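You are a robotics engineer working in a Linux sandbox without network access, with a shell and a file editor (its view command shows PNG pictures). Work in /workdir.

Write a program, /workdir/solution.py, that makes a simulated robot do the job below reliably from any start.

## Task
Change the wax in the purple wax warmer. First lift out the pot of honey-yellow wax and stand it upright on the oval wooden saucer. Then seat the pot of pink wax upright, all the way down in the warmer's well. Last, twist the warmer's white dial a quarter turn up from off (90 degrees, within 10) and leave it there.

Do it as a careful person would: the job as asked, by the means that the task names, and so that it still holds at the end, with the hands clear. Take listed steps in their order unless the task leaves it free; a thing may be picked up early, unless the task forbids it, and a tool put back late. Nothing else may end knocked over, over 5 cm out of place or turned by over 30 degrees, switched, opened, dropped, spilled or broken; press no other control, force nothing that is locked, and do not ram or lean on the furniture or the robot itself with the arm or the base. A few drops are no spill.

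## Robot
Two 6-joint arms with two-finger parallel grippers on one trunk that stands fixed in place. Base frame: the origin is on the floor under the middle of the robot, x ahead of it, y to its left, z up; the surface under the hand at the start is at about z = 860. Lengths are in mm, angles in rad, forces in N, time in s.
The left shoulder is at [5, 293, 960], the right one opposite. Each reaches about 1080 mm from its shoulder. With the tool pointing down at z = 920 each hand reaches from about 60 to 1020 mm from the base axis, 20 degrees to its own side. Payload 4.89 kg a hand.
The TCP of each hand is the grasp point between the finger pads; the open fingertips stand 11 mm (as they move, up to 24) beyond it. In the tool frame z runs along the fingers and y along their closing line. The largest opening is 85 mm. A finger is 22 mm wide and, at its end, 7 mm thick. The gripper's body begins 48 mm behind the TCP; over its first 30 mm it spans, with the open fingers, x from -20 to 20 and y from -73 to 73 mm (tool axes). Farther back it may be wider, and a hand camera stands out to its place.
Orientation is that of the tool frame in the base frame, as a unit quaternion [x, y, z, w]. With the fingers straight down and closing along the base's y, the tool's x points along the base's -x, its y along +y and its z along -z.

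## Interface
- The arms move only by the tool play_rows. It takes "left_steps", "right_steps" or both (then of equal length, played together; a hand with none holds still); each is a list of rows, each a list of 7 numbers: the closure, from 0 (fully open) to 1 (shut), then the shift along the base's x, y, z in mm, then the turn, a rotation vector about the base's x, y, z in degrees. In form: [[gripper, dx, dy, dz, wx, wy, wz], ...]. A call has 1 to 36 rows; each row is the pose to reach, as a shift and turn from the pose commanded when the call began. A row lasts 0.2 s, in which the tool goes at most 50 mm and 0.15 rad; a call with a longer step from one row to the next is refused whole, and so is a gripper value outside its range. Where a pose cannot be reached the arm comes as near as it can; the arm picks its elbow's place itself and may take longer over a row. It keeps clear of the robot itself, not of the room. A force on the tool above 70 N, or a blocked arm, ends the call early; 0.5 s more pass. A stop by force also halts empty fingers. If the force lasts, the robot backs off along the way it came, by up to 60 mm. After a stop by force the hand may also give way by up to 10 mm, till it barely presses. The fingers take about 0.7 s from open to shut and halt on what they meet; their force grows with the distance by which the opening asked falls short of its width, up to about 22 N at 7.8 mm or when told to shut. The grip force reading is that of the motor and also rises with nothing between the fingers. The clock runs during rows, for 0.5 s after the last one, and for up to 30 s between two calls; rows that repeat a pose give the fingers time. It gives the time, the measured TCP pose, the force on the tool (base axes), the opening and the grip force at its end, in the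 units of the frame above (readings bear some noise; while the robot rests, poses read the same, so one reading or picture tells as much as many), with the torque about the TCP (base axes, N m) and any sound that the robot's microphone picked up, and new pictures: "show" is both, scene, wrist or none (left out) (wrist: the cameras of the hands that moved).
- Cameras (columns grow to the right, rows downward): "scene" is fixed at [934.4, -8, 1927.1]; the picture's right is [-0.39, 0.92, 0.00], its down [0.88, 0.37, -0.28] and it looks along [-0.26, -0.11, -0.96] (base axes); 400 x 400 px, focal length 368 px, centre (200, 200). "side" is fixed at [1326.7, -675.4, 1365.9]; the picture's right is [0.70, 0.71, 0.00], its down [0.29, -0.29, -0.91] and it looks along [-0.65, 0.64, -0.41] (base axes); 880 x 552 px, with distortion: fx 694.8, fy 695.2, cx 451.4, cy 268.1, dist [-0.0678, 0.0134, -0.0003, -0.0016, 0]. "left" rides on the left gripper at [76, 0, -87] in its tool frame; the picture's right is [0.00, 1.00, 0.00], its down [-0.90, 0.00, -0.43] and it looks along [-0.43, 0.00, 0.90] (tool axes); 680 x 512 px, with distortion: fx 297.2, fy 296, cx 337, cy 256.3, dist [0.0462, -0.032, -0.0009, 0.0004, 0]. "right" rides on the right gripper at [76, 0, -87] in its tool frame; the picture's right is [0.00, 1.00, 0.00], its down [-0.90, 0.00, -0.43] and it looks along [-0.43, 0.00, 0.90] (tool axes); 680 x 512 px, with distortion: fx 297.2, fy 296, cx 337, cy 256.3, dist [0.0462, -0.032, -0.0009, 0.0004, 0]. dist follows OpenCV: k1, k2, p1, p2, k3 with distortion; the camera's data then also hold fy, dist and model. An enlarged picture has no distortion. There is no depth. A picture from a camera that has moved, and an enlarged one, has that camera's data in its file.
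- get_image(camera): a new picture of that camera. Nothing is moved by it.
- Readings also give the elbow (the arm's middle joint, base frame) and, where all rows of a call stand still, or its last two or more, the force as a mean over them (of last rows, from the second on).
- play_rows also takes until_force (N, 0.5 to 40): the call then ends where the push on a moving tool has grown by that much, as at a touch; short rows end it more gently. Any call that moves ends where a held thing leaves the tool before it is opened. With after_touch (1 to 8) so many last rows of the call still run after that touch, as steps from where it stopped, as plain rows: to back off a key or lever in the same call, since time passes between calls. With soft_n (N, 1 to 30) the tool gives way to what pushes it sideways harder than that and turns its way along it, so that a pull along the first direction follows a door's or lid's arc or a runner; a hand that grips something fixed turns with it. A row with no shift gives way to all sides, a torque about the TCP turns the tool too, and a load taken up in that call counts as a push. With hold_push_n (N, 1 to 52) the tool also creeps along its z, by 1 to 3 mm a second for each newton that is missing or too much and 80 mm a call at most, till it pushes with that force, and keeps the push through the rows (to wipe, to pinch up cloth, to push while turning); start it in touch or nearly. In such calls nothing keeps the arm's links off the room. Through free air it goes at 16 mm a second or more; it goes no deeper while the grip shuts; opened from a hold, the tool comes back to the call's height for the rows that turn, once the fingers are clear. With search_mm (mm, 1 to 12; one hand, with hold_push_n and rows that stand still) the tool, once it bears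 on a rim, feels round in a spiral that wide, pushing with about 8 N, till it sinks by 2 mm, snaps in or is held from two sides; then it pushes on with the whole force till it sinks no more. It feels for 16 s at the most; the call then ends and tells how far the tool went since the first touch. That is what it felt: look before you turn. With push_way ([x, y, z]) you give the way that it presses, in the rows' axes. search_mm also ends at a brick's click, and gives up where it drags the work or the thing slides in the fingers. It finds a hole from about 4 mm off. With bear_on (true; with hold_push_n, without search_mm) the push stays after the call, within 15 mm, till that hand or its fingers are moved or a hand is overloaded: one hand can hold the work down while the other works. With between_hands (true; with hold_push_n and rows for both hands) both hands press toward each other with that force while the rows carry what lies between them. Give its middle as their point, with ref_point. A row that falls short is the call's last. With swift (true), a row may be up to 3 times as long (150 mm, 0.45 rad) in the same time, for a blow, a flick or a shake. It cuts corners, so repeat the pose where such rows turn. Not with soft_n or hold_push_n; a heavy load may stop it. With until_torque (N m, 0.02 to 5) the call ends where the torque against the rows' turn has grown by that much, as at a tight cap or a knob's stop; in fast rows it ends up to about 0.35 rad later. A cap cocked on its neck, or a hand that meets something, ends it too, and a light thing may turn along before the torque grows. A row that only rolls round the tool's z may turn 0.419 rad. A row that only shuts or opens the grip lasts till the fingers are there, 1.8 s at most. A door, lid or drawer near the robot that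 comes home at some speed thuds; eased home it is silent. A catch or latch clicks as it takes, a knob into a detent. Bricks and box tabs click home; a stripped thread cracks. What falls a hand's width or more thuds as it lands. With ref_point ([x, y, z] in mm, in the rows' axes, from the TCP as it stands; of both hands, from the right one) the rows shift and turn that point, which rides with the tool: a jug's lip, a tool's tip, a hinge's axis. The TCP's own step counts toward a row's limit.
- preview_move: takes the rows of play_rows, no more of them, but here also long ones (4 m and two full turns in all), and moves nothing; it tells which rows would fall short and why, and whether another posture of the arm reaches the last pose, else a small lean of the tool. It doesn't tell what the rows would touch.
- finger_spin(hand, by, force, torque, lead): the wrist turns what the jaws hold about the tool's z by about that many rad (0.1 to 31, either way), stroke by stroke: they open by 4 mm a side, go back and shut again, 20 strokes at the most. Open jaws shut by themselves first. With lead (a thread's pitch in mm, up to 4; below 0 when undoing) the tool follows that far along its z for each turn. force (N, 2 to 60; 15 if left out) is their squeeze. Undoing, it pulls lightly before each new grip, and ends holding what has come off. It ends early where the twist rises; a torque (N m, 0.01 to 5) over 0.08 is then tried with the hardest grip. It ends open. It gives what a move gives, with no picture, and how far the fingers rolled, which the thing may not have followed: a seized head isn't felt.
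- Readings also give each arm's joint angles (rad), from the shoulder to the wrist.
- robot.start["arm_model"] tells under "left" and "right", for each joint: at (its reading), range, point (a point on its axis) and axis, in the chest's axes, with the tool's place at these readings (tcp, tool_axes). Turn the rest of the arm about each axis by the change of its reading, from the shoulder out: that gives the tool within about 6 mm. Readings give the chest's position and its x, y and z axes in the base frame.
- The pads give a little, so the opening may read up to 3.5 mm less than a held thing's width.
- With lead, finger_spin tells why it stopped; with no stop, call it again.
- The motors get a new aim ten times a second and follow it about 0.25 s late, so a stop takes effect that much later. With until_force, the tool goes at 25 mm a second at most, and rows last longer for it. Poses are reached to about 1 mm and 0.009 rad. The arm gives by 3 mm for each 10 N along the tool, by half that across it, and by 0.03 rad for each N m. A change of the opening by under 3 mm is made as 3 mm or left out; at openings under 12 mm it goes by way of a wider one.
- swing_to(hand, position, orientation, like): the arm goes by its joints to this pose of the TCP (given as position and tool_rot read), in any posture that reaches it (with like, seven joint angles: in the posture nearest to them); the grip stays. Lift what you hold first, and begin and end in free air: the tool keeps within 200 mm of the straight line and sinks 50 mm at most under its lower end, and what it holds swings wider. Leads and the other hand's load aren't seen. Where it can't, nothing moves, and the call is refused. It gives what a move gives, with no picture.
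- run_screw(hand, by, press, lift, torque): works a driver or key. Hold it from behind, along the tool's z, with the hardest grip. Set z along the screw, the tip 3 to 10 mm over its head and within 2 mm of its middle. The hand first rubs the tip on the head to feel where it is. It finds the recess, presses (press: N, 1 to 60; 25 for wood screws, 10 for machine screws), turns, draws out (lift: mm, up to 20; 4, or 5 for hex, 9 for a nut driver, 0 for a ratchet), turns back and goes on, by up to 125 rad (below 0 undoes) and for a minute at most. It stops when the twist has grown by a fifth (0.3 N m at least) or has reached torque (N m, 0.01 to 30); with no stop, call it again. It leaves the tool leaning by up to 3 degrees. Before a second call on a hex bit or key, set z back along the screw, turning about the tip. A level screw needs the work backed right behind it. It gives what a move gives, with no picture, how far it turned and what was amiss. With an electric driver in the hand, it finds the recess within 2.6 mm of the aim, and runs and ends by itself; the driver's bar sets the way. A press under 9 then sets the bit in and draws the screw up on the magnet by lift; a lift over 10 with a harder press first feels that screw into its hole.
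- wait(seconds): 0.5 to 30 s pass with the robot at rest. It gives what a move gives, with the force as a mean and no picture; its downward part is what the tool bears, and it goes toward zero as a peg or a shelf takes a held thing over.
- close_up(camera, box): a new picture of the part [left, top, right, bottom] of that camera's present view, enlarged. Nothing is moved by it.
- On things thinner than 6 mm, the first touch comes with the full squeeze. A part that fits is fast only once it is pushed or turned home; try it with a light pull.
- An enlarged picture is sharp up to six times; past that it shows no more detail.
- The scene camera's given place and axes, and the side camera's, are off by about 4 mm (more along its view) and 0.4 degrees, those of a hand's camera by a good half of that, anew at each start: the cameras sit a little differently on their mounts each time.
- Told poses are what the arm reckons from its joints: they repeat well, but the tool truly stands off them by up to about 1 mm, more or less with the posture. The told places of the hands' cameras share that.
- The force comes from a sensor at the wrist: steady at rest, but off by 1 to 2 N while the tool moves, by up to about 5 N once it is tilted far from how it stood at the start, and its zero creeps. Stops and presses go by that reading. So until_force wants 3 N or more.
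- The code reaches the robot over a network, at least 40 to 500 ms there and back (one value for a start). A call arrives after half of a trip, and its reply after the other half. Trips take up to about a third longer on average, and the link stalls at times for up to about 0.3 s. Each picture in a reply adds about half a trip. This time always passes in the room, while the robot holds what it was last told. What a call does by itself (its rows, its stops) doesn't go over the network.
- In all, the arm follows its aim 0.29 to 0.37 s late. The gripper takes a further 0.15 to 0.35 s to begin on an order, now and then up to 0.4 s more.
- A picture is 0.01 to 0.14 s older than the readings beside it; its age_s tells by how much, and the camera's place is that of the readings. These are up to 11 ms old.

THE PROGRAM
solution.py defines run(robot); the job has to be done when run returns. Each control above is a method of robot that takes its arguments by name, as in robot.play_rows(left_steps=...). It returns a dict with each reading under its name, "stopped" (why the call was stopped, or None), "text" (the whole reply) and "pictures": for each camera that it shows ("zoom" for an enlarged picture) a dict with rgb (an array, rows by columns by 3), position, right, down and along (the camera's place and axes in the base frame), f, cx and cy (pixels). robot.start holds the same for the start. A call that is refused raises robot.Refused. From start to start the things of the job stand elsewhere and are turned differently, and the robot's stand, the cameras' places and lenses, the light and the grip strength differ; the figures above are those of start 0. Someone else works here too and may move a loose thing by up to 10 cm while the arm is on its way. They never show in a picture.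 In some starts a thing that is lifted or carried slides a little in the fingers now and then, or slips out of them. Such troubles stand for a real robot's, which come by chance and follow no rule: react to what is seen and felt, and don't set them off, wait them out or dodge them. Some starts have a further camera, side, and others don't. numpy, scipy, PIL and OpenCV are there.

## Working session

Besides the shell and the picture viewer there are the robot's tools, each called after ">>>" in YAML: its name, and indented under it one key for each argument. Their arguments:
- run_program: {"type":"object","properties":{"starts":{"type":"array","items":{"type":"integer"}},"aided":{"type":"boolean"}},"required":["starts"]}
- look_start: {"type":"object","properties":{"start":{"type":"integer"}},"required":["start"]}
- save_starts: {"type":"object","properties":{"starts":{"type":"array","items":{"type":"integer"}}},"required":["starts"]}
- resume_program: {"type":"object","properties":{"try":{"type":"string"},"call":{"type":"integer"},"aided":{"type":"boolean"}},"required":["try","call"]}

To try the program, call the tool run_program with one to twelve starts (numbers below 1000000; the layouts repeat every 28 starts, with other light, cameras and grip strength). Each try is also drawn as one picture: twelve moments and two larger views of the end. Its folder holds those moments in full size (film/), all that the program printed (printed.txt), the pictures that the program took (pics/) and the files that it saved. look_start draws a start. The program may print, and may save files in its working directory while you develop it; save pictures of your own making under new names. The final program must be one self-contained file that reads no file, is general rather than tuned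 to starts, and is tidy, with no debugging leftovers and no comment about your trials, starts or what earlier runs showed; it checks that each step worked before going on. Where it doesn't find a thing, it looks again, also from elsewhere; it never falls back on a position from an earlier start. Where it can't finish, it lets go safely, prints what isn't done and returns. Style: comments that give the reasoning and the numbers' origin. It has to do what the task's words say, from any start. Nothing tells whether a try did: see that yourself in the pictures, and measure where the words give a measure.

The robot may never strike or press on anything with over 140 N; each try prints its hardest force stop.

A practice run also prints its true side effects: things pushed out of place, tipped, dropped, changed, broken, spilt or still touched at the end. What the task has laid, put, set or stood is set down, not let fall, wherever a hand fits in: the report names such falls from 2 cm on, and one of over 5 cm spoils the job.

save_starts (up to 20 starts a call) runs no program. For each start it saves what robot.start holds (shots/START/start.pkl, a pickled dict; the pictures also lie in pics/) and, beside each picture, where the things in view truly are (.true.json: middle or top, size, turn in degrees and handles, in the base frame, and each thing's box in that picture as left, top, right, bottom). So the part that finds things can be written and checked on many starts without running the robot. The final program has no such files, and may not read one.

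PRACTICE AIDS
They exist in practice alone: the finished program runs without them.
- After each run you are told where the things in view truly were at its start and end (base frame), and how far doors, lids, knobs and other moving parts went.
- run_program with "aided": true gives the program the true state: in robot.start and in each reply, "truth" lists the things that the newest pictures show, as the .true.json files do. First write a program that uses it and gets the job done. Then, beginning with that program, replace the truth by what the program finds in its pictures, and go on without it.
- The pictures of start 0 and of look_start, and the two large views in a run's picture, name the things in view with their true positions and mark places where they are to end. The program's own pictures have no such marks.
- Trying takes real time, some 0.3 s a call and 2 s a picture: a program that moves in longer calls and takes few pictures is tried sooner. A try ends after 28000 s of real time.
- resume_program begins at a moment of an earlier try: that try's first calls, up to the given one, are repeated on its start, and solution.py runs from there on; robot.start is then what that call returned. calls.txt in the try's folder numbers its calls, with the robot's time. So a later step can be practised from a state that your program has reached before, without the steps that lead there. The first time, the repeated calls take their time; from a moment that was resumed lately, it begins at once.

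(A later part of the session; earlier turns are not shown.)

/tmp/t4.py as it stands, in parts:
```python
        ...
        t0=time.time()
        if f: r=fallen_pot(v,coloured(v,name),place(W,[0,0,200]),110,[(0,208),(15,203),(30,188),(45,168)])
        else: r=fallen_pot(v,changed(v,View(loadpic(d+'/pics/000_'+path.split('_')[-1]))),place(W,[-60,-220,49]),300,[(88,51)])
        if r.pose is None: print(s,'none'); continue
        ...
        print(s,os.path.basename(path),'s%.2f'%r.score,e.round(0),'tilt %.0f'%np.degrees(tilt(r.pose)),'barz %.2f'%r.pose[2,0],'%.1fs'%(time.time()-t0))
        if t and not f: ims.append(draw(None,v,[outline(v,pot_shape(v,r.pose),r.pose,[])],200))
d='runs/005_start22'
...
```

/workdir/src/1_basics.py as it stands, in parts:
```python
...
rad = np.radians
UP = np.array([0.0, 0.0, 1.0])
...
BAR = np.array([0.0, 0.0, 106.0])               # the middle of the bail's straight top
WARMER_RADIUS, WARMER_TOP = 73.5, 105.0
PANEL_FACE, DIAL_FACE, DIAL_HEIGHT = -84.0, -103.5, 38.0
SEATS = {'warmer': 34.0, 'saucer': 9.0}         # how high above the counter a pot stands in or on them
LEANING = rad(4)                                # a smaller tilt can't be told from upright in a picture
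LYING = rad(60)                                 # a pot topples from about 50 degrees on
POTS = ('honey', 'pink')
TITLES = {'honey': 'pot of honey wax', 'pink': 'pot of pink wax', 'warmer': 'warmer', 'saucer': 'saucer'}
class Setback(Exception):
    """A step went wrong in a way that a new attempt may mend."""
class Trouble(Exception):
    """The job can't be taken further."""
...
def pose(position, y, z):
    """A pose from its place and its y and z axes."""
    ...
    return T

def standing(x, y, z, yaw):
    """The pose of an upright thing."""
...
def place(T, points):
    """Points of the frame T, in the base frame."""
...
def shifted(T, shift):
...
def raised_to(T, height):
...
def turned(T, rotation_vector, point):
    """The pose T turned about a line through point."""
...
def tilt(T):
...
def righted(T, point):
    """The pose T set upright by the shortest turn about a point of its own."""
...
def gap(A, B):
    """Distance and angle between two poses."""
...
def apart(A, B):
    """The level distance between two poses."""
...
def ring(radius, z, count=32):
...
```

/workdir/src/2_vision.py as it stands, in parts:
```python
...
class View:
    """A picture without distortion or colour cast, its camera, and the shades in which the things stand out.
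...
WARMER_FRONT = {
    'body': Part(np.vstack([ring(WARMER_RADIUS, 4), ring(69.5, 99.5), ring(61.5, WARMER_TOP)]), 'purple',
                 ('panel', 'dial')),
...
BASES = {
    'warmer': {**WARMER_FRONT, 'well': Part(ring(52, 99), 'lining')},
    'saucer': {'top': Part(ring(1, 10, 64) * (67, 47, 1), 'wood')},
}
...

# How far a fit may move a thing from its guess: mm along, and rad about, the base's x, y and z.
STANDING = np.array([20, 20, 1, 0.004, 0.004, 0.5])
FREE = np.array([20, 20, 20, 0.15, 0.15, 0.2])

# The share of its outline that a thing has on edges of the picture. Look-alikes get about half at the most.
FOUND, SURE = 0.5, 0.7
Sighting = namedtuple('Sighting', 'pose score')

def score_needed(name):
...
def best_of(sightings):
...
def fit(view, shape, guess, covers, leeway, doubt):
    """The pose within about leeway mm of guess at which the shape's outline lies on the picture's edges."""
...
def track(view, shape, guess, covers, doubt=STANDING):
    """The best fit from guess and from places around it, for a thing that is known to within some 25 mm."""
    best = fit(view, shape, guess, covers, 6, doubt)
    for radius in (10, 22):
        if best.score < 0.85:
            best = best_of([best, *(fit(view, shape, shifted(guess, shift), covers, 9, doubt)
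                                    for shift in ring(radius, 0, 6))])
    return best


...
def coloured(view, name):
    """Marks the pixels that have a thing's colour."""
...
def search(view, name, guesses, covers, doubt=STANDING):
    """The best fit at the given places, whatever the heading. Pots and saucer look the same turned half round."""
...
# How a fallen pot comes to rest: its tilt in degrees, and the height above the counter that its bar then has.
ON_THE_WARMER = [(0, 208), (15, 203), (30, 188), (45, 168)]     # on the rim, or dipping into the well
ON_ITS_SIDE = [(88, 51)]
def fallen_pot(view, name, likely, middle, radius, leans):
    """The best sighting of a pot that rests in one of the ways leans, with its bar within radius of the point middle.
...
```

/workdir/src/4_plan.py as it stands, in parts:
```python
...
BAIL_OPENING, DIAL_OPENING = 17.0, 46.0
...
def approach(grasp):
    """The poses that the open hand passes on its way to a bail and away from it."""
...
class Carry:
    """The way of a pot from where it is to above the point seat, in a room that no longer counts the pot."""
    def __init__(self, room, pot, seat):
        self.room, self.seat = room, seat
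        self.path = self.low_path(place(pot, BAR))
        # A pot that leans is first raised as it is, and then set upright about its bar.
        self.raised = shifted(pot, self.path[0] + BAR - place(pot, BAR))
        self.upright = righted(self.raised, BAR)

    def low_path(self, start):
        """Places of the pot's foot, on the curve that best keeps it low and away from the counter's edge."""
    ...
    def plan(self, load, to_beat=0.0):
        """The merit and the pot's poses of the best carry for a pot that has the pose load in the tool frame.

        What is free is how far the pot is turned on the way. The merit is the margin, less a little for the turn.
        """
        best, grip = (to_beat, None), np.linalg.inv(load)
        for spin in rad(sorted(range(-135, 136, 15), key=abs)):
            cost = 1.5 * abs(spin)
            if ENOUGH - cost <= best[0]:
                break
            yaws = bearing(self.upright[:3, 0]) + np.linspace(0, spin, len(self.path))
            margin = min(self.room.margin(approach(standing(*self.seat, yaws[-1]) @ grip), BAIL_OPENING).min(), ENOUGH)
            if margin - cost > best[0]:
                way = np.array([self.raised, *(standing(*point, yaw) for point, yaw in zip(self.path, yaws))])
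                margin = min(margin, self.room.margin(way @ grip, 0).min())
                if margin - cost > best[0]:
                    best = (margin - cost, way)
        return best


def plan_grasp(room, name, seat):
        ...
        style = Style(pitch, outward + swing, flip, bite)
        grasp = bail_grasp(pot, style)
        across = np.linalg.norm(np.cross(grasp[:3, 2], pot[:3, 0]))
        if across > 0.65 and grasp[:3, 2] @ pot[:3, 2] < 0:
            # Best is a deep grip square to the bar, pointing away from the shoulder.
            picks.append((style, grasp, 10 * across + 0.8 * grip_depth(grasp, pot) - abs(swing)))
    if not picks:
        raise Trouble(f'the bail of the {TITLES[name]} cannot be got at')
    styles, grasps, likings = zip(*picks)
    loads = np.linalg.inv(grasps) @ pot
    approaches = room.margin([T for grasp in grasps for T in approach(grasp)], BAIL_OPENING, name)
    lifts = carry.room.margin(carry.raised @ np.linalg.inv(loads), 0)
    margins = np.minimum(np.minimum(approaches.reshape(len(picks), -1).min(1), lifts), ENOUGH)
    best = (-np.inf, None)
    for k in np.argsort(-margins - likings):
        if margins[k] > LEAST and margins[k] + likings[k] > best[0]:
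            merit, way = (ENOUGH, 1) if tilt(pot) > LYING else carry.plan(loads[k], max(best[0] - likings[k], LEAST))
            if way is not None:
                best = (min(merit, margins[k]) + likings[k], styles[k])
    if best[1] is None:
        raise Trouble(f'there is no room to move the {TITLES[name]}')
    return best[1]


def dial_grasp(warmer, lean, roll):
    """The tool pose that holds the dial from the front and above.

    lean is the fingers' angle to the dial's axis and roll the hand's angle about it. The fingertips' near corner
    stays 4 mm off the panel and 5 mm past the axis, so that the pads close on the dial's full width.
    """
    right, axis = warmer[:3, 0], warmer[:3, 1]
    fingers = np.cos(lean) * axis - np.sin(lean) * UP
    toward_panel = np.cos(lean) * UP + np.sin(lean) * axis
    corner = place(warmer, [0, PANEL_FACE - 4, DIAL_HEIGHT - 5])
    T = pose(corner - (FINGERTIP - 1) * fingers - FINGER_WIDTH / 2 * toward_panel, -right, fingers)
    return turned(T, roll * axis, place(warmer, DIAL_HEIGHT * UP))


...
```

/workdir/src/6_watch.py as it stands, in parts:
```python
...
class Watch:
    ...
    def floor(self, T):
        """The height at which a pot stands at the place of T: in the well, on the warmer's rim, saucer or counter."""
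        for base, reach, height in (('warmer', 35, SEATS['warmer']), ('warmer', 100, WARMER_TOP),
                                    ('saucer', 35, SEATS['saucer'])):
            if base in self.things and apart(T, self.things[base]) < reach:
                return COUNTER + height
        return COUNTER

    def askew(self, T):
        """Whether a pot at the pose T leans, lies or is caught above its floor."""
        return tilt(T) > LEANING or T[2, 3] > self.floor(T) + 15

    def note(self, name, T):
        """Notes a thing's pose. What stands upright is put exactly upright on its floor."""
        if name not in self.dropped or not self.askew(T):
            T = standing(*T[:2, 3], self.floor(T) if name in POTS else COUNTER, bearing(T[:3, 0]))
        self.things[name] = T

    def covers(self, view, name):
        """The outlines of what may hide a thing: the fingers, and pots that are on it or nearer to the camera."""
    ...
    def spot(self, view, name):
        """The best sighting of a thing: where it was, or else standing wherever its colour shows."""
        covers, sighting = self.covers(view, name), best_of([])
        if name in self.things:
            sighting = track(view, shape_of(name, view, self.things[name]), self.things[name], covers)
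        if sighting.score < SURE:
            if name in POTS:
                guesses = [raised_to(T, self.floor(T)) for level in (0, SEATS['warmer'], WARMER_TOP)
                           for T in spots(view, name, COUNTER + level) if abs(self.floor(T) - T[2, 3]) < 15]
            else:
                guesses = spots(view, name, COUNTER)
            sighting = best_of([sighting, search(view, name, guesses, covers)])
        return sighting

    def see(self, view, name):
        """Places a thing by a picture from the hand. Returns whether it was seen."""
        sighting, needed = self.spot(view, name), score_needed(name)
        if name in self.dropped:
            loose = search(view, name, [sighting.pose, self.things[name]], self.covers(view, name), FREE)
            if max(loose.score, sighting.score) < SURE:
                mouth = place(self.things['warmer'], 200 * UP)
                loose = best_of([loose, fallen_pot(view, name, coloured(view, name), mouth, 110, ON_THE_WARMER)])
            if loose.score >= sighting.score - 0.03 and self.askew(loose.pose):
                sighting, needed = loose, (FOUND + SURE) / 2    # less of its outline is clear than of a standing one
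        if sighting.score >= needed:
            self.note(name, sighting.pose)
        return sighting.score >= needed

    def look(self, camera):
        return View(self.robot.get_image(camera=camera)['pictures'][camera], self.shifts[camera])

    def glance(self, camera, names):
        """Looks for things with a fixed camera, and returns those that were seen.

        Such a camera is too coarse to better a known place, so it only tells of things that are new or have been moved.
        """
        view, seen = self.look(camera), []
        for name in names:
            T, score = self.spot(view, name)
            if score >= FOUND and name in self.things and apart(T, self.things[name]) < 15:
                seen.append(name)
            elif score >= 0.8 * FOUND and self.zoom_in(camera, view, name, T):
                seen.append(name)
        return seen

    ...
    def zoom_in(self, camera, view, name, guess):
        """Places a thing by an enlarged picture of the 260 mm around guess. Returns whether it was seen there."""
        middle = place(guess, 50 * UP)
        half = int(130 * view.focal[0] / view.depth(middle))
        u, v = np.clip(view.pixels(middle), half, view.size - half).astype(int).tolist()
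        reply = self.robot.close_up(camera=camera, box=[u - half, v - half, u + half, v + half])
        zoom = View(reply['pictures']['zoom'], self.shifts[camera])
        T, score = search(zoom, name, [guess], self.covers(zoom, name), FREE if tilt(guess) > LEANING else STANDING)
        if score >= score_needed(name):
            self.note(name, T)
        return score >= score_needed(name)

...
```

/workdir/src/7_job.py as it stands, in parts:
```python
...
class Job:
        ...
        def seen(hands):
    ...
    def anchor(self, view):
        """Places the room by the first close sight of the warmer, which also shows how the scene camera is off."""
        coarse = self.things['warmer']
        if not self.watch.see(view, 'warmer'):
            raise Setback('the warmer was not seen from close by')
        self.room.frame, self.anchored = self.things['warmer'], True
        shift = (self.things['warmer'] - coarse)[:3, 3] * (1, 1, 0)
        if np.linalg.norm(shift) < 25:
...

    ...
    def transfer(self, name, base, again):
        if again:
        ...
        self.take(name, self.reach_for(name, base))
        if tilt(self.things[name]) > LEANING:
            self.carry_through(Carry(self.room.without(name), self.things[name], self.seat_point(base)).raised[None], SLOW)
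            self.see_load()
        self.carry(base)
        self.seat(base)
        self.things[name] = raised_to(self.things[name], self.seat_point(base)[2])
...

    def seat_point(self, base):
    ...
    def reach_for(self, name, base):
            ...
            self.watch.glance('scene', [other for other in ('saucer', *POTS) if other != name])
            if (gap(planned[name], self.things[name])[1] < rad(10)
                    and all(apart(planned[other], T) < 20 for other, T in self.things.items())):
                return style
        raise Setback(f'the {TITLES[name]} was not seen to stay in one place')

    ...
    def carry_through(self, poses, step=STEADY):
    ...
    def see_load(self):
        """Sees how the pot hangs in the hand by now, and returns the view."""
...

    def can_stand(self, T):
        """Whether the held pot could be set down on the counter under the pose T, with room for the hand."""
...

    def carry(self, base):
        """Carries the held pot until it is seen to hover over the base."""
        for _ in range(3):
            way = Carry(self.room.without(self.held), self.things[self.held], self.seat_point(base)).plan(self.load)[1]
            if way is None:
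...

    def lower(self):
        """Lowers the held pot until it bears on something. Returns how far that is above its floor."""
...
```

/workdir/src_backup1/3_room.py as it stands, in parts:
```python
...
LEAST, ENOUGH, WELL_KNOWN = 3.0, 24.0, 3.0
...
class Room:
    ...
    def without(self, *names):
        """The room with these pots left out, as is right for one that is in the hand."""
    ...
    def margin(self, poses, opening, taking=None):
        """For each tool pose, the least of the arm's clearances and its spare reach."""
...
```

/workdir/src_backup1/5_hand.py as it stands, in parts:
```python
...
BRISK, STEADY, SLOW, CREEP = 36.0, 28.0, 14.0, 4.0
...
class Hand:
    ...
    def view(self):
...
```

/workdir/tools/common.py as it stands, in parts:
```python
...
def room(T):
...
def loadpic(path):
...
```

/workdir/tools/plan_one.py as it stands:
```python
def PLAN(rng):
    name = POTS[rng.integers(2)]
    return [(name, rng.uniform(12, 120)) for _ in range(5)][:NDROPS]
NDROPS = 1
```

```bash
cd /workdir; cat > /tmp/t6.py <<'P'
import sys
exec(open('/workdir/tools/sv.py').read())
import re
dirs=sorted(glob.glob('runs/00[6-9]*')+glob.glob('runs/010*'))
for dz in (1,6,15):
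    D=STANDING.copy(); D[2]=dz
    rows=[];cross=[];own=[];zs_=[]
    for d in dirs:
        if not os.path.exists(d+'/log.txt'): continue
        log=open(d+'/log.txt').read()
        sp=re.findall(r'zoom_in (\w+) \S+ \[\s*(\S+)\s+(\S+)\s+(\S+)\s*\] y(\S+)',log)[:4]
        zs=sorted(glob.glob(d+'/pics/*zoom*.png'))[:4]
        yaw=rad(0 if float(sp[0][2])>300 else -45)
        zz=[]
        for (name,x,y,z,yw),zp in zip(sp,zs):
            v=View(loadpic(zp)); G=standing(float(x),float(y),float(z),yaw if name=='warmer' else rad(float(yw)))
            if name=='honey' and float(z)<870: G=standing(1040,-184,894,rad(-45))
            if name=='warmer':
                rs=[fit(v,BASES['warmer'],turned(G,rad(a)*UP,G[:3,3]),[],16,D) for a in range(0,360,20)]
                err=np.array([np.degrees(gap(r.pose,G)[1]) for r in rs]); sc=np.array([r.score for r in rs])
                rows.append((sc[err<4].max(),sc[err>15].max(),err[sc.argmax()])); r=rs[sc.argmax()]
            else:
                r=search(v,name,[G],[],D); own.append(r.score)
                other='saucer' if name!='saucer' else 'honey'
                cross.append(search(v,other,[raised_to(G,860)],[],D).score)
            zz.append(round(r.pose[2,3]-G[2,3]))
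        zs_.append(zz)
    rows=np.array(rows); print(dz,len(rows),'true',np.sort(rows[:,0])[:3].round(2),'wrong max %.2f'%rows[:,1].max(),'gap',np.sort(rows[:,0]-rows[:,1])[:4].round(2),'err',np.sort(rows[:,2])[-3:].round(1),'own',np.sort(own)[:4].round(2),'cross',np.sort(cross)[-3:].round(2))
print(zs_)
P
python /tmp/t6.py
```

```text
1 22 true [0.6  0.75 0.75] wrong max 0.77 gap [0.05 0.09 0.12 0.12] err [1.  1.1 1.1] own [0.79 0.8  0.85 0.87] cross [0.46 0.46 0.49]
6 22 true [0.75 0.78 0.79] wrong max 0.79 gap [0.15 0.15 0.16 0.16] err [0.7 0.8 0.9] own [0.88 0.89 0.89 0.9 ] cross [0.48 0.49 0.49]
15 22 true [0.75 0.78 0.79] wrong max 0.78 gap [0.15 0.16 0.16 0.16] err [0.7 0.7 0.9] own [0.89 0.9  0.9  0.9 ] cross [0.47 0.47 0.48]
[[4, 10, 0, 5], [3, 9, 2, 2], [-1, 2, -8, -5], [14, 14, 13, 14], [11, 13, 2, 8], [3, 2, 2, 2], [-3, 3, -5, 0], [3, 3, -1, -1], [1, 2, -2, 0], [3, 3, -1, 4], [9, 18, 1, 7], [2, 5, -2, 4], [3, 1, -1, 1], [-1, 5, -6, -3], [3, 8, -3, 4], [7, 14, 2, 6], [-2, 0, -8, -3], [4, 6, 1, 2], [4, 11, -2, 2], [9, 10, 5, 7], [-2, 2, -9, -3], [4, 10, -2, 3]]
```

```bash
cd /workdir; python - <<'P'
def sub(path, old, new):
    s=open(path).read()
    assert s.count(old)==1, (path, s.count(old), old[:60])
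    open(path,'w').write(s.replace(old,new))
b='src/1_basics.py'
sub(b,"WARMER_RADIUS, WARMER_TOP = 73.5, 105.0","WARMER_RADIUS, WARMER_RIM, WARMER_TOP = 73.5, 99.5, 105.0      # a pot that misses the well rests at the rim's height")
v='src/2_vision.py'
sub(v,"ring(69.5, 99.5)","ring(69.5, WARMER_RIM)")
sub(v,'''# How far a fit may move a thing from its guess: mm along, and rad about, the base's x, y and z.
STANDING = np.array([20, 20, 1, 0.004, 0.004, 0.5])
''','''# How far a fit may move a thing from its guess: mm along, and rad about, the base's x, y and z. A fixed camera's
# told place is off most along its view, which makes things seem higher or lower.
STANDING = np.array([20, 20, 1, 0.004, 0.004, 0.5])
FROM_AFAR = np.array([20, 20, 8, 0.004, 0.004, 0.5])
''')
sub(v,'''# The share of its outline that a thing has on edges of the picture. Look-alikes get about half at the most.
FOUND, SURE = 0.5, 0.7
''','''# The share of its outline that a thing has on edges of the picture. Look-alikes get about half at the most, and
# the thing itself, wrongly turned, about three quarters.
FOUND, SURE, CLEAR = 0.5, 0.7, 0.85
''')
sub(v,"if best.score < 0.85:","if best.score < CLEAR:")
sub(v,"ON_THE_WARMER = [(0, 208), (15, 203), (30, 188), (45, 168)]","ON_THE_WARMER = [(0, 205), (15, 200), (30, 185), (45, 168)]")
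w='src/6_watch.py'
sub(w,"('warmer', 100, WARMER_TOP),","('warmer', 100, WARMER_RIM),")
sub(w,"(0, SEATS['warmer'], WARMER_TOP)","(0, SEATS['warmer'], WARMER_RIM)")
sub(w,'''        """Whether a pot at the pose T leans, lies or is caught above its floor."""
        return tilt(T) > LEANING or T[2, 3] > self.floor(T) + 15
''','''        """Whether a pot at the pose T leans, lies or is caught above its floor."""
        return tilt(T) > LEANING or abs(T[2, 3] - self.floor(T)) > 6

    def unmoved(self, name, T):
        """Whether a sighting from afar, which may be off by 10 mm, agrees with a thing's known place."""
        return name in self.things and apart(T, self.things[name]) < 15
''')
sub(w,'''        if name not in self.dropped or not self.askew(T):
''','''        if name != 'warmer' and name in self.things and T[:3, 0] @ self.things[name][:3, 0] < 0:
            T = T @ np.diag([-1, -1, 1, 1])     # it looks the same turned half round
        if name not in self.dropped or not self.askew(T):
''')
sub(w,'''        if sighting.score < SURE:
            if name in POTS:''','''        if sighting.score < CLEAR:
            if name in POTS:''')
s=open(w).read()
a=s.index("    def see(self, view, name):"); z=s.index("    def look(self, camera):")
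s=s[:a]+'''    def spot_dropped(self, view, name):
        """The best sighting of a pot that need not stand on a floor any more."""
        upright = self.spot(view, name)
        loose = search(view, name, [upright.pose, self.things[name]], self.covers(view, name), FREE)
        if loose.score < SURE:
            mouth = place(self.things['warmer'], 200 * UP)
            loose = best_of([loose, fallen_pot(view, name, coloured(view, name), mouth, 110, ON_THE_WARMER)])
        return loose if self.askew(loose.pose) and loose.score > upright.score - 0.03 else best_of([upright, loose])

    def see(self, view, name):
        """Places a thing by a picture from the hand. Returns whether it was seen."""
        T, score = self.spot_dropped(view, name) if name in self.dropped else self.spot(view, name)
        if score < score_needed(name):
            return False
        if name == 'warmer' and name in self.things:    # its front, which alone tells its heading, may be hidden
            T = shifted(self.things[name], (T - self.things[name])[:3, 3])
        if np.linalg.norm(T[:3, 3] - view.eye) < 400 or not self.unmoved(name, T):
            self.note(name, T)
        return True

'''+s[z:]
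open(w,'w').write(s)
sub(w,"if score >= FOUND and name in self.things and apart(T, self.things[name]) < 15:","if score >= FOUND and self.unmoved(name, T):")
sub(w,"FREE if tilt(guess) > LEANING else STANDING)","FREE if tilt(guess) > LEANING else FROM_AFAR)")
sub(w,'''        if score >= score_needed(name):
            self.note(name, T)
        return score >= score_needed(name)''','''        if score >= score_needed(name):
            self.note(name, raised_to(T, guess[2, 3]))
        return score >= score_needed(name)''')

p='src/4_plan.py'
sub(p,'''        self.path = self.low_path(place(pot, BAR))
        # A pot that leans is first raised as it is, and then set upright about its bar.
        self.raised = shifted(pot, self.path[0] + BAR - place(pot, BAR))
        self.upright = righted(self.raised, BAR)
''','''        # A pot that leans is lifted until its bar is over its middle, and comes upright about the bar.
        self.path = self.low_path(place(pot, BAR / 2))
        self.lift = self.path[0] + BAR - place(pot, BAR)
        self.upright = righted(shifted(pot, self.lift), BAR)
''')
sub(p,"way = np.array([self.raised, *(standing(*point, yaw) for point, yaw in zip(self.path, yaws))])","way = np.array([standing(*point, yaw) for point, yaw in zip(self.path, yaws)])")
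s=open(p).read()
a=s.index("    styles, grasps, likings = zip(*picks)"); z=s.index("def dial_grasp(")
s=s[:a]+'''    styles, grasps, likings = zip(*picks)
    lifted = np.array([shifted(grasp, carry.lift) for grasp in grasps])
    approaches = room.margin([T for grasp in grasps for T in approach(grasp)], BAIL_OPENING, name)
    margins = np.minimum(approaches.reshape(len(picks), -1).min(1), np.minimum(carry.room.margin(lifted, 0), ENOUGH))
    order = [k for k in np.argsort(-margins - likings) if margins[k] > LEAST]
    best = (-np.inf, None)
    for k in order:
        if margins[k] + likings[k] > best[0]:
            # The pads let a lifted pot swing nearly upright under its own weight, however it was taken.
            merit, way = carry.plan(np.linalg.inv(lifted[k]) @ carry.upright, max(best[0] - likings[k], LEAST))
            if way is not None:
                best = (min(merit, margins[k]) + likings[k], styles[k])
    if best[1]:
        return best[1]
    if order and tilt(pot) > LYING:     # it can at least be stood up, and then be taken anew
        return styles[order[0]]
    raise Trouble(f'there is no room to move the {TITLES[name]}')


'''+s[z:]
open(p,'w').write(s)

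j='src/7_job.py'
sub(j,'''        if not self.watch.see(view, 'warmer'):
            raise Setback('the warmer was not seen from close by')
''','''        T, score = self.watch.spot(view, 'warmer')
        if score < FOUND:
            raise Setback('the warmer was not seen from close by')
        self.watch.note('warmer', T)
''')
sub(j,'''        if tilt(self.things[name]) > LEANING:
            self.carry_through(Carry(self.room.without(name), self.things[name], self.seat_point(base)).raised[None], SLOW)
            self.see_load()
        self.carry(base)
''','''        if tilt(self.things[name]) > LEANING:
            self.let_swing(base)
        self.carry(base)
''')
sub(j,'''    def can_stand(self, T):''','''    def let_swing(self, base):
        """Lifts a pot that leans or lies, and sees how far it has swung upright."""
        pot = self.things[self.held]
        self.trail = []     # there is no way back into the pose that it had
        self.carry_through([shifted(pot, self.route(base).lift)], SLOW)
        self.see_load()
        self.trail = [self.things[self.held]]

    def route(self, base):
        return Carry(self.room.without(self.held), self.things[self.held], self.seat_point(base))

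    def can_stand(self, T):''')
sub(j,"way = Carry(self.room.without(self.held), self.things[self.held], self.seat_point(base)).plan(self.load)[1]","way = self.route(base).plan(self.load)[1]")
sub(j,'''            if (gap(planned[name], self.things[name])[1] < rad(10)
                    and all(apart(planned[other], T) < 20 for other, T in self.things.items())):
                return style
''','''            changes = [gap(planned[other], T) for other, T in self.things.items()]
            if all(distance < 20 and angle < rad(10) for distance, angle in changes):
                return style
''')
P
tools/build.sh tools/log.py tools/drop.py tools/plan_one.py
```

```text
1470 solution.py
```

```bash
cd /workdir; sed -i "s/fallen_pot(v,coloured(v,\([a-z']*\))/fallen_pot(v,\1,coloured(v,\1)/; s/fallen_pot(v,changed/fallen_pot(v,name,changed/; s/pot_shape(v,/shape_of('pot',v,/g; s/\[(0,208),(15,203),(30,188),(45,168)\]/ON_THE_WARMER/" /tmp/t4.py; python /tmp/t4.py | cut -c1-150
```

```text
71 024_right.png s0.18 [119.  52.  99.] tilt 16 barz 0.27 2.1s
71 025_scene.png s0.79 [-2. -5. -3.] tilt 89 barz 0.84 2.6s
71 031_scene.png s0.89 [-3. -6. -7.] tilt 87 barz 0.84 3.0s
71 036_scene.png s0.89 [-3. -6. -7.] tilt 86 barz 0.84 2.9s
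71 026_side.png s0.98 [ 7. 15.  3.] tilt 89 barz 0.83 2.7s
71 032_side.png s0.94 [ 4. 11.  5.] tilt 89 barz 0.83 2.8s
72 024_right.png s0.96 [ 1.  3. -4.] tilt 1 barz 0.00 2.2s
73 023_right.png s0.91 [ 2.  1. -3.] tilt 1 barz -0.02 2.2s
74 046_right.png s0.41 [54. 17. 82.] tilt 40 barz 0.62 1.9s
74 047_scene.png s0.79 [ 8. -1.  1.] tilt 87 barz 0.99 2.7s
74 053_scene.png s0.90 [5. 4. 0.] tilt 87 barz 1.00 2.7s
74 059_scene.png s0.90 [5. 4. 0.] tilt 87 barz 1.00 2.5s
74 048_side.png s0.63 [ 4. -4. -0.] tilt 88 barz 0.95 2.6s
74 054_side.png s0.87 [ 2. -2.  0.] tilt 90 barz 0.95 2.8s
75 none
75 026_scene.png s0.65 [  15. -164.    3.] tilt 92 barz 0.98 2.7s
75 032_scene.png s0.80 [12.  9. -5.] tilt 91 barz 1.00 2.9s
75 038_scene.png s0.79 [12.  9. -5.] tilt 91 barz 1.00 2.9s
75 027_side.png s0.96 [-3.  1.  1.] tilt 89 barz 0.95 2.9s
75 033_side.png s0.90 [-2.  2.  1.] tilt 89 barz 0.91 2.8s
76 045_right.png s0.92 [ 0. -2. -1.] tilt 2 barz 0.03 2.2s
77 091_right.png s0.20 [ 46. 182.  93.] tilt 30 barz 0.30 0.8s
77 092_scene.png s0.95 [-6. -6.  1.] tilt 89 barz 0.68 3.0s
77 100_scene.png s0.95 [-6. -6.  1.] tilt 89 barz 0.68 3.0s
77 106_scene.png s0.95 [-6. -6.  1.] tilt 89 barz 0.68 3.1s
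77 094_side.png s0.65 [-32.  45.   3.] tilt 90 barz 0.30 3.0s
77 101_side.png s0.76 [ -8. -18.   1.] tilt 88 barz 0.65 3.0s
0.9104066292444865 (array([1081.08740386, -140.37168303,  990.09524128]), np.float64(32.15784414053953), np.float64(173.69436905470025)) [1082.0, -141
0.7251455386479696 (array([1080.91605762, -140.27383218,  990.4244541 ]), np.float64(33.16867604769281), np.float64(173.53322664900566)) [1082.0, -141
```

>>> run_program:
  starts: [72,73,74,76,81,82]
  aided: true

```text
start 72: the program ran to its end; ended at 849 s after 518 calls; force stops 0; side effects: none; picture: runs/012_start72/film.png
truly, at the start (base frame, mm): honey wax pot middle [1032.0, -113.0, 948.0], turned -45.0 degrees; soap saucer middle [607.0, -230.0, 864.0], turned -35.0 degrees; rose wax pot middle [762.0, -440.0, 915.0], turned -145.0 degrees; wax warmer well top [1032.0, -113.0, 894.0], turned -45.0 degrees; wax warmer dial middle [966.0, -180.0, 898.0], turned to 0.0 degrees (shut 0.0, open 180.0); skin care fridge door middle [620.0, 138.0, 991.0], turned to 0.0 degrees (shut 0.0, open 110.0); clay mask jar cap middle [601.0, -7.0, 902.0], turned -45.0 degrees; jade face stone middle [535.0, 61.0, 864.0], turned -30.0 degrees; clay mask jar middle [601.0, -7.0, 882.0], turned -45.0 degrees; skin care fridge middle [704.0, 223.0, 995.0], turned -45.0 degrees; jewellery chest bottom drawer middle [779.0, 298.0, 1285.0], slid to 0.0 (shut 0.0, open 90.0); facial steamer nozzle middle [821.0, -13.0, 1044.0], turned to 0.2 degrees (shut -25.0, open 20.0); jewellery chest middle drawer middle [779.0, 298.0, 1327.0], slid to 0.0 (shut 0.0, open 90.0); jewellery chest middle [781.0, 301.0, 1335.0], turned -45.0 degrees; jewellery chest top drawer middle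 [779.0, 298.0, 1369.0], slid to 0.0 (shut 0.0, open 90.0); filling cup middle [728.0, -106.0, 903.0], turned -45.0 degrees
truly, at the end (base frame, mm): honey wax pot middle [609.0, -229.0, 924.0], turned -27.0 degrees; soap saucer middle [607.0, -230.0, 864.0], turned -35.0 degrees; rose wax pot middle [1032.0, -114.0, 949.0], turned -69.0 degrees; wax warmer well top [1032.0, -114.0, 894.0], turned -44.0 degrees; wax warmer dial middle [966.0, -181.0, 898.0], turned to 89.7 degrees (shut 0.0, open 180.0); skin care fridge door middle [620.0, 138.0, 991.0], turned to 0.0 degrees (shut 0.0, open 110.0); clay mask jar cap middle [601.0, -7.0, 902.0], turned -45.0 degrees; jade face stone middle [535.0, 61.0, 864.0], turned -30.0 degrees; clay mask jar middle [601.0, -7.0, 882.0], turned -45.0 degrees; skin care fridge middle [704.0, 223.0, 995.0], turned -45.0 degrees; jewellery chest bottom drawer middle [779.0, 298.0, 1285.0], slid to 0.0 (shut 0.0, open 90.0); facial steamer nozzle middle [821.0, -13.0, 1044.0], turned to 0.2 degrees (shut -25.0, open 20.0); jewellery chest middle drawer middle [779.0, 298.0, 1327.0], slid to 0.0 (shut 0.0, open 90.0); jewellery chest middle [781.0, 301.0, 1335.0], turned -45.0 degrees; jewellery chest top drawer middle [779.0, 298.0, 1369.0], slid to 0.0 (shut 0.0, open 90.0); filling cup middle [728.0, -106.0, 903.0], turned -45.0 degrees
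truly, parts that move: wax warmer dial turns from 0 (shut) to 180 (open) degrees: 0 at the start, 0 to 89.7 on the way, 89.7 at the end; skin care fridge door turns from 0 (shut) to 110 (open) degrees: 0 at the start, 0 to 0 on the way, 0 at the end; jewellery chest bottom drawer slides from 0 (shut) to 90 (open) mm: 0 at the start, 0 to 0 on the way, 0 at the end; facial steamer nozzle turns from -25 (shut) to 20 (open) degrees: 0.2 at the start, 0.2 to 0.2 on the way, 0.2 at the end; jewellery chest middle drawer slides from 0 (shut) to 90 (open) mm: 0 at the start, 0 to 0 on the way, 0 at the end; jewellery chest top drawer slides from 0 (shut) to 90 (open) mm: 0 at the start, 0 to 0 on the way, 0 at the end; facial steamer switch turns from -11 (shut) to 11 (open) degrees: -11 at the start, -11 to -11 on the way, -11 at the end
  DROP honey 80
  truth honey wax pot [816.0, -191.0, 910.0] tilt 90
Trying again: the pot of honey wax slipped out of the fingers.
Trying again: the pot of honey wax was not seen to stay in one place.
Trying again: the pot of honey wax was not seen to stay in one place.
  truth honey wax pot [851.0, -209.0, 944.0] tilt 10
Done: stand the pot of honey wax on the saucer.
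Done: seat the pot of pink wax in the warmer.
Done: turn the dial a quarter turn up.

start 73: the program ran to its end; ended at 127 s after 75 calls; force stops 0; side effects: none; picture: runs/012_start73/film.png
truly, at the start (base frame, mm): honey wax pot middle [1032.0, -184.0, 948.0], turned -45.0 degrees; soap saucer middle [621.0, -443.0, 864.0], turned 34.0 degrees; rose wax pot middle [763.0, -332.0, 915.0], turned -28.0 degrees; wax warmer well top [1032.0, -184.0, 894.0], turned -45.0 degrees; wax warmer dial middle [966.0, -250.0, 898.0], turned to 0.0 degrees (shut 0.0, open 180.0); skin care fridge door middle [620.0, 67.0, 991.0], turned to 0.0 degrees (shut 0.0, open 110.0); eye gel jar cap middle [672.0, 177.0, 1026.0], turned -45.0 degrees; eye gel jar middle [672.0, 177.0, 1010.0], turned -45.0 degrees; jade face stone middle [535.0, -10.0, 864.0], turned -30.0 degrees; clay mask jar cap middle [601.0, -78.0, 902.0], turned -45.0 degrees; serum bottle middle [728.0, 120.0, 1030.0], turned -45.0 degrees; clay mask jar middle [601.0, -78.0, 882.0], turned -45.0 degrees; skin care fridge middle [704.0, 152.0, 995.0], turned -45.0 degrees; jewellery chest bottom drawer middle [779.0, 227.0, 1285.0], slid to 0.0 (shut 0.0, open 90.0); jewellery chest middle drawer middle [779.0, 227.0, 1327.0], slid to 0.0 (shut 0.0, open 90.0)
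truly, at the end (base frame, mm): honey wax pot middle [622.0, -443.0, 924.0], turned -45.0 degrees; soap saucer middle [621.0, -443.0, 864.0], turned 34.0 degrees; rose wax pot middle [834.0, -167.0, 908.0], turned 137.0 degrees; wax warmer well top [1033.0, -184.0, 894.0], turned -45.0 degrees; wax warmer dial middle [966.0, -250.0, 898.0], turned to 0.0 degrees (shut 0.0, open 180.0); skin care fridge door middle [620.0, 67.0, 991.0], turned to 0.0 degrees (shut 0.0, open 110.0); eye gel jar cap middle [672.0, 177.0, 1026.0], turned -45.0 degrees; eye gel jar middle [672.0, 177.0, 1010.0], turned -45.0 degrees; jade face stone middle [535.0, -10.0, 864.0], turned -30.0 degrees; clay mask jar cap middle [601.0, -78.0, 902.0], turned -45.0 degrees; serum bottle middle [728.0, 120.0, 1030.0], turned -45.0 degrees; clay mask jar middle [601.0, -78.0, 882.0], turned -45.0 degrees; skin care fridge middle [704.0, 152.0, 995.0], turned -45.0 degrees; jewellery chest bottom drawer middle [779.0, 227.0, 1285.0], slid to 0.0 (shut 0.0, open 90.0); jewellery chest middle drawer middle [779.0, 227.0, 1327.0], slid to 0.0 (shut 0.0, open 90.0)
truly, parts that move: wax warmer dial turns from 0 (shut) to 180 (open) degrees: 0 at the start, 0 to 0 on the way, 0 at the end; skin care fridge door turns from 0 (shut) to 110 (open) degrees: 0 at the start, 0 to 0 on the way, 0 at the end; jewellery chest bottom drawer slides from 0 (shut) to 90 (open) mm: 0 at the start, 0 to 0 on the way, 0 at the end; jewellery chest middle drawer slides from 0 (shut) to 90 (open) mm: 0 at the start, 0 to 0 on the way, 0 at the end; facial steamer nozzle turns from -25 (shut) to 20 (open) degrees: 0.2 at the start, 0.2 to 0.2 on the way, 0.2 at the end; facial steamer switch turns from -11 (shut)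 to 11 (open) degrees: -11 at the start, -11 to -11 on the way, -11 at the end
  DROP honey 79
Trying again: the pot of honey wax slipped out of the fingers.
Done: stand the pot of honey wax on the saucer.
Trying again: the pot of pink wax slipped out of the fingers.
Giving up: there is no room to move the pot of pink wax.
Not done: seat the pot of pink wax in the warmer.
Not done: turn the dial a quarter turn up.

start 74: the program ran to its end; ended at 1988 s after 1084 calls; force stops 0; side effects: none; picture: runs/012_start74/film.png
truly, at the start (base frame, mm): honey wax pot middle [997.0, -148.0, 948.0], turned -45.0 degrees; soap saucer middle [405.0, -185.0, 864.0], turned 63.0 degrees; rose wax pot middle [756.0, -487.0, 915.0], turned 17.0 degrees; wax warmer well top [997.0, -148.0, 894.0], turned -45.0 degrees; wax warmer dial middle [931.0, -215.0, 898.0], turned to 0.0 degrees (shut 0.0, open 180.0); skin care fridge door middle [584.0, 103.0, 991.0], turned to 0.0 degrees (shut 0.0, open 110.0); clay mask jar cap middle [566.0, -42.0, 902.0], turned -45.0 degrees; skin care fridge middle [668.0, 187.0, 995.0], turned -45.0 degrees; jade face stone middle [500.0, 26.0, 864.0], turned -30.0 degrees; clay mask jar middle [566.0, -42.0, 882.0], turned -45.0 degrees; facial steamer nozzle middle [786.0, -49.0, 1044.0], turned to 0.2 degrees (shut -25.0, open 20.0); jewellery chest bottom drawer middle [743.0, 263.0, 1285.0], slid to 0.0 (shut 0.0, open 90.0); jewellery chest middle drawer middle [743.0, 263.0, 1327.0], slid to 0.0 (shut 0.0, open 90.0); jewellery chest middle [746.0, 265.0, 1335.0], turned -45.0 degrees; face wash bottle middle [841.0, 141.0, 1342.0], turned -46.0 degrees; filling cup middle [693.0, -141.0, 903.0], turned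 -45.0 degrees
truly, at the end (base frame, mm): honey wax pot middle [404.0, -185.0, 924.0], turned 1.0 degrees; soap saucer middle [405.0, -185.0, 864.0], turned 63.0 degrees; rose wax pot middle [851.0, -263.0, 908.0], turned -61.0 degrees; wax warmer well top [998.0, -148.0, 894.0], turned -45.0 degrees; wax warmer dial middle [931.0, -215.0, 898.0], turned to 0.1 degrees (shut 0.0, open 180.0); skin care fridge door middle [584.0, 103.0, 991.0], turned to 0.0 degrees (shut 0.0, open 110.0); clay mask jar cap middle [566.0, -42.0, 902.0], turned -45.0 degrees; skin care fridge middle [668.0, 187.0, 995.0], turned -45.0 degrees; jade face stone middle [500.0, 26.0, 864.0], turned -30.0 degrees; clay mask jar middle [566.0, -42.0, 882.0], turned -45.0 degrees; facial steamer nozzle middle [786.0, -49.0, 1044.0], turned to 0.2 degrees (shut -25.0, open 20.0); jewellery chest bottom drawer middle [743.0, 263.0, 1285.0], slid to 0.0 (shut 0.0, open 90.0); jewellery chest middle drawer middle [743.0, 263.0, 1327.0], slid to 0.0 (shut 0.0, open 90.0); jewellery chest middle [746.0, 265.0, 1335.0], turned -45.0 degrees; face wash bottle middle [841.0, 141.0, 1342.0], turned -46.0 degrees; filling cup middle [693.0, -141.0, 903.0], turned -45.0 degrees
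truly, parts that move: wax warmer dial turns from 0 (shut) to 180 (open) degrees: 0 at the start, 0 to 0.1 on the way, 0.1 at the end; skin care fridge door turns from 0 (shut) to 110 (open) degrees: 0 at the start, 0 to 0 on the way, 0 at the end; facial steamer nozzle turns from -25 (shut) to 20 (open) degrees: 0.2 at the start, 0.2 to 0.2 on the way, 0.2 at the end; jewellery chest bottom drawer slides from 0 (shut) to 90 (open) mm: 0 at the start, 0 to 0 on the way, 0 at the end; jewellery chest middle drawer slides from 0 (shut) to 90 (open) mm: 0 at the start, 0 to 0 on the way, 0 at the end; facial steamer switch turns from -11 (shut) to 11 (open) degrees: -11 at the start, -11 to -11 on the way, -11 at the end
Done: stand the pot of honey wax on the saucer.
Trying again: the pot of pink wax slipped out of the fingers.
  DROP pink 116
  truth rose wax pot [851.0, -263.0, 908.0] tilt 88
Trying again: the pot of pink wax slipped out of the fingers.
Trying again: the pot of pink wax was not seen to stay in one place.
Trying again: the pot of pink wax was not seen to stay in one place.
Trying again: the pot of pink wax was not seen to stay in one place.
Trying again: the pot of pink wax was not seen to stay in one place.
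Trying again: the pot of pink wax was not seen to stay in one place.
Trying again: the pot of pink wax was not seen to stay in one place.
Giving up: it went wrong 8 times.
Not done: seat the pot of pink wax in the warmer.
Not done: turn the dial a quarter turn up.

start 76: the program ran to its end; ended at 131 s after 72 calls; force stops 0; side effects: none; picture: runs/012_start76/film.png
truly, at the start (base frame, mm): honey wax pot middle [997.0, -148.0, 948.0], turned -45.0 degrees; soap saucer middle [752.0, -415.0, 864.0], turned 138.0 degrees; rose wax pot middle [822.0, -209.0, 915.0], turned 0.0 degrees; wax warmer well top [997.0, -148.0, 894.0], turned -45.0 degrees; wax warmer dial middle [931.0, -215.0, 898.0], turned to 0.0 degrees (shut 0.0, open 180.0); skin care fridge door middle [584.0, 103.0, 991.0], turned to 0.0 degrees (shut 0.0, open 110.0); clay mask jar cap middle [566.0, -42.0, 902.0], turned -45.0 degrees; jade face stone middle [500.0, 26.0, 864.0], turned -30.0 degrees; skin care fridge middle [668.0, 187.0, 995.0], turned -45.0 degrees; clay mask jar middle [566.0, -42.0, 882.0], turned -45.0 degrees; facial steamer nozzle middle [786.0, -49.0, 1044.0], turned to 0.2 degrees (shut -25.0, open 20.0); jewellery chest bottom drawer middle [743.0, 263.0, 1285.0], slid to 0.0 (shut 0.0, open 90.0); jewellery chest middle drawer middle [743.0, 263.0, 1327.0], slid to 0.0 (shut 0.0, open 90.0); facial steamer switch middle [763.0, -26.0, 902.0], turned to -11.0 degrees (shut -11.0, open 11.0); filling cup middle [693.0, -141.0, 903.0], turned -45.0 degrees; jewellery chest middle [746.0, 265.0, 1335.0], turned -45.0 degrees
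truly, at the end (base frame, mm): honey wax pot middle [752.0, -415.0, 924.0], turned -44.0 degrees; soap saucer middle [752.0, -415.0, 864.0], turned 138.0 degrees; rose wax pot middle [996.0, -149.0, 949.0], turned -18.0 degrees; wax warmer well top [997.0, -149.0, 894.0], turned -44.0 degrees; wax warmer dial middle [931.0, -216.0, 898.0], turned to 89.6 degrees (shut 0.0, open 180.0); skin care fridge door middle [584.0, 103.0, 991.0], turned to 0.0 degrees (shut 0.0, open 110.0); clay mask jar cap middle [566.0, -42.0, 902.0], turned -45.0 degrees; jade face stone middle [500.0, 26.0, 864.0], turned -30.0 degrees; skin care fridge middle [668.0, 187.0, 995.0], turned -45.0 degrees; clay mask jar middle [566.0, -42.0, 882.0], turned -45.0 degrees; facial steamer nozzle middle [786.0, -49.0, 1044.0], turned to 0.2 degrees (shut -25.0, open 20.0); jewellery chest bottom drawer middle [743.0, 263.0, 1285.0], slid to 0.0 (shut 0.0, open 90.0); jewellery chest middle drawer middle [743.0, 263.0, 1327.0], slid to 0.0 (shut 0.0, open 90.0); facial steamer switch middle [763.0, -26.0, 902.0], turned to -11.0 degrees (shut -11.0, open 11.0); filling cup middle [693.0, -141.0, 903.0], turned -45.0 degrees; jewellery chest middle [746.0, 265.0, 1335.0], turned -45.0 degrees
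truly, parts that move: wax warmer dial turns from 0 (shut) to 180 (open) degrees: 0 at the start, 0 to 89.6 on the way, 89.6 at the end; skin care fridge door turns from 0 (shut) to 110 (open) degrees: 0 at the start, 0 to 0 on the way, 0 at the end; facial steamer nozzle turns from -25 (shut) to 20 (open) degrees: 0.2 at the start, 0.2 to 0.2 on the way, 0.2 at the end; jewellery chest bottom drawer slides from 0 (shut) to 90 (open) mm: 0 at the start, 0 to 0 on the way, 0 at the end; jewellery chest middle drawer slides from 0 (shut) to 90 (open) mm: 0 at the start, 0 to 0 on the way, 0 at the end; facial steamer switch turns from -11 (shut) to 11 (open) degrees: -11 at the start, -11 to -11 on the way, -11 at the end; nail lamp start button slides from 0 (shut) to 4 (open) mm: -0 at the start, -0 to -0 on the way, -0 at the end; jewellery chest top drawer slides from 0 (shut) to 90 (open) mm: 0 at the start, 0 to 0 on the way, 0 at the end
Done: stand the pot of honey wax on the saucer.
  DROP pink 52
Trying again: the pot of pink wax slipped out of the fingers.
Done: seat the pot of pink wax in the warmer.
Done: turn the dial a quarter turn up.

start 81: the program ran to its end; ended at 61 s after 43 calls; force stops 0; side effects: wax pot honey tipped; wax pot honey was dropped, not set down; picture: runs/012_start81/film.png
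truly, at the start (base frame, mm): honey wax pot middle [1032.0, -113.0, 948.0], turned -45.0 degrees; soap saucer middle [535.0, -215.0, 864.0], turned -149.0 degrees; rose wax pot middle [853.0, -479.0, 915.0], turned 21.0 degrees; wax warmer well top [1032.0, -113.0, 894.0], turned -45.0 degrees; wax warmer dial middle [966.0, -180.0, 898.0], turned to 0.0 degrees (shut 0.0, open 180.0); skin care fridge door middle [620.0, 138.0, 991.0], turned to 0.0 degrees (shut 0.0, open 110.0); clay mask jar cap middle [601.0, -7.0, 902.0], turned -45.0 degrees; jade face stone middle [535.0, 61.0, 864.0], turned -30.0 degrees; clay mask jar middle [601.0, -7.0, 882.0], turned -45.0 degrees; eye gel jar middle [672.0, 247.0, 1010.0], turned -45.0 degrees; serum bottle middle [728.0, 191.0, 1030.0], turned -45.0 degrees; skin care fridge middle [704.0, 223.0, 995.0], turned -45.0 degrees
truly, at the end (base frame, mm): honey wax pot middle [791.0, -223.0, 904.0], turned -74.0 degrees; soap saucer middle [535.0, -215.0, 864.0], turned -149.0 degrees; rose wax pot middle [853.0, -479.0, 915.0], turned 21.0 degrees; wax warmer well top [1032.0, -113.0, 894.0], turned -45.0 degrees; wax warmer dial middle [966.0, -180.0, 898.0], turned to 0.0 degrees (shut 0.0, open 180.0); skin care fridge door middle [620.0, 138.0, 991.0], turned to 0.0 degrees (shut 0.0, open 110.0); clay mask jar cap middle [601.0, -7.0, 902.0], turned -45.0 degrees; jade face stone middle [535.0, 61.0, 864.0], turned -30.0 degrees; clay mask jar middle [601.0, -7.0, 882.0], turned -45.0 degrees; eye gel jar middle [672.0, 247.0, 1010.0], turned -45.0 degrees; serum bottle middle [728.0, 191.0, 1030.0], turned -45.0 degrees; skin care fridge middle [704.0, 223.0, 995.0], turned -45.0 degrees
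truly, parts that move: wax warmer dial turns from 0 (shut) to 180 (open) degrees: 0 at the start, 0 to 0 on the way, 0 at the end; skin care fridge door turns from 0 (shut) to 110 (open) degrees: 0 at the start, 0 to 0 on the way, 0 at the end; facial steamer nozzle turns from -25 (shut) to 20 (open) degrees: 0.2 at the start, 0.2 to 0.2 on the way, 0.2 at the end; facial steamer switch turns from -11 (shut) to 11 (open) degrees: -11 at the start, -11 to -11 on the way, -11 at the end
  DROP honey 102
  truth honey wax pot [791.0, -223.0, 904.0] tilt 146
Trying again: the pot of honey wax slipped out of the fingers.
Giving up: the pot of honey wax is nowhere to be seen.
Not done: stand the pot of honey wax on the saucer.
Not done: seat the pot of pink wax in the warmer.
Not done: turn the dial a quarter turn up.

start 82: the program ran to its end; ended at 72 s after 44 calls; force stops 0; side effects: wax pot honey tipped; wax pot honey was dropped, not set down; picture: runs/012_start82/film.png
truly, at the start (base frame, mm): honey wax pot middle [1068.0, -148.0, 948.0], turned -45.0 degrees; soap saucer middle [587.0, -334.0, 864.0], turned -78.0 degrees; rose wax pot middle [903.0, -520.0, 915.0], turned -179.0 degrees; wax warmer well top [1068.0, -148.0, 894.0], turned -45.0 degrees; wax warmer dial middle [1001.0, -215.0, 898.0], turned to 0.0 degrees (shut 0.0, open 180.0); skin care fridge door middle [655.0, 103.0, 991.0], turned to 0.0 degrees (shut 0.0, open 110.0); jade face stone middle [570.0, 26.0, 864.0], turned -30.0 degrees; eye gel jar cap middle [707.0, 212.0, 1026.0], turned -45.0 degrees; clay mask jar cap middle [636.0, -42.0, 902.0], turned -45.0 degrees; eye gel jar middle [707.0, 212.0, 1010.0], turned -45.0 degrees; clay mask jar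 middle [636.0, -42.0, 882.0], turned -45.0 degrees
truly, at the end (base frame, mm): honey wax pot middle [825.0, -254.0, 904.0], turned -67.0 degrees; soap saucer middle [587.0, -334.0, 864.0], turned -78.0 degrees; rose wax pot middle [903.0, -520.0, 915.0], turned -179.0 degrees; wax warmer well top [1068.0, -148.0, 894.0], turned -45.0 degrees; wax warmer dial middle [1001.0, -215.0, 898.0], turned to 0.0 degrees (shut 0.0, open 180.0); skin care fridge door middle [655.0, 103.0, 991.0], turned to 0.0 degrees (shut 0.0, open 110.0); jade face stone middle [570.0, 26.0, 864.0], turned -30.0 degrees; eye gel jar cap middle [707.0, 212.0, 1026.0], turned -45.0 degrees; clay mask jar cap middle [636.0, -42.0, 902.0], turned -45.0 degrees; eye gel jar middle [707.0, 212.0, 1010.0], turned -45.0 degrees; clay mask jar middle [636.0, -42.0, 882.0], turned -45.0 degrees
truly, parts that move: wax warmer dial turns from 0 (shut) to 180 (open) degrees: 0 at the start, 0 to 0 on the way, 0 at the end; skin care fridge door turns from 0 (shut) to 110 (open) degrees: 0 at the start, 0 to 0 on the way, 0 at the end; facial steamer nozzle turns from -25 (shut) to 20 (open) degrees: 0.2 at the start, 0.2 to 0.2 on the way, 0.2 at the end; facial steamer switch turns from -11 (shut) to 11 (open) degrees: -11 at the start, -11 to -11 on the way, -11 at the end; nail remover flip top turns from 0 (shut) to 150 (open) degrees: -0 at the start, -0 to -0 on the way, -0 at the end; night mask tube flip top turns from 0 (shut) to 150 (open) degrees: -0 at the start, -0 to -0 on the way, -0 at the end
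  DROP honey 119
  truth honey wax pot [825.0, -254.0, 904.0] tilt 146
Trying again: the pot of honey wax slipped out of the fingers.
Giving up: the pot of honey wax is nowhere to be seen.
Not done: stand the pot of honey wax on the saucer.
Not done: seat the pot of pink wax in the warmer.
Not done: turn the dial a quarter turn up.
```

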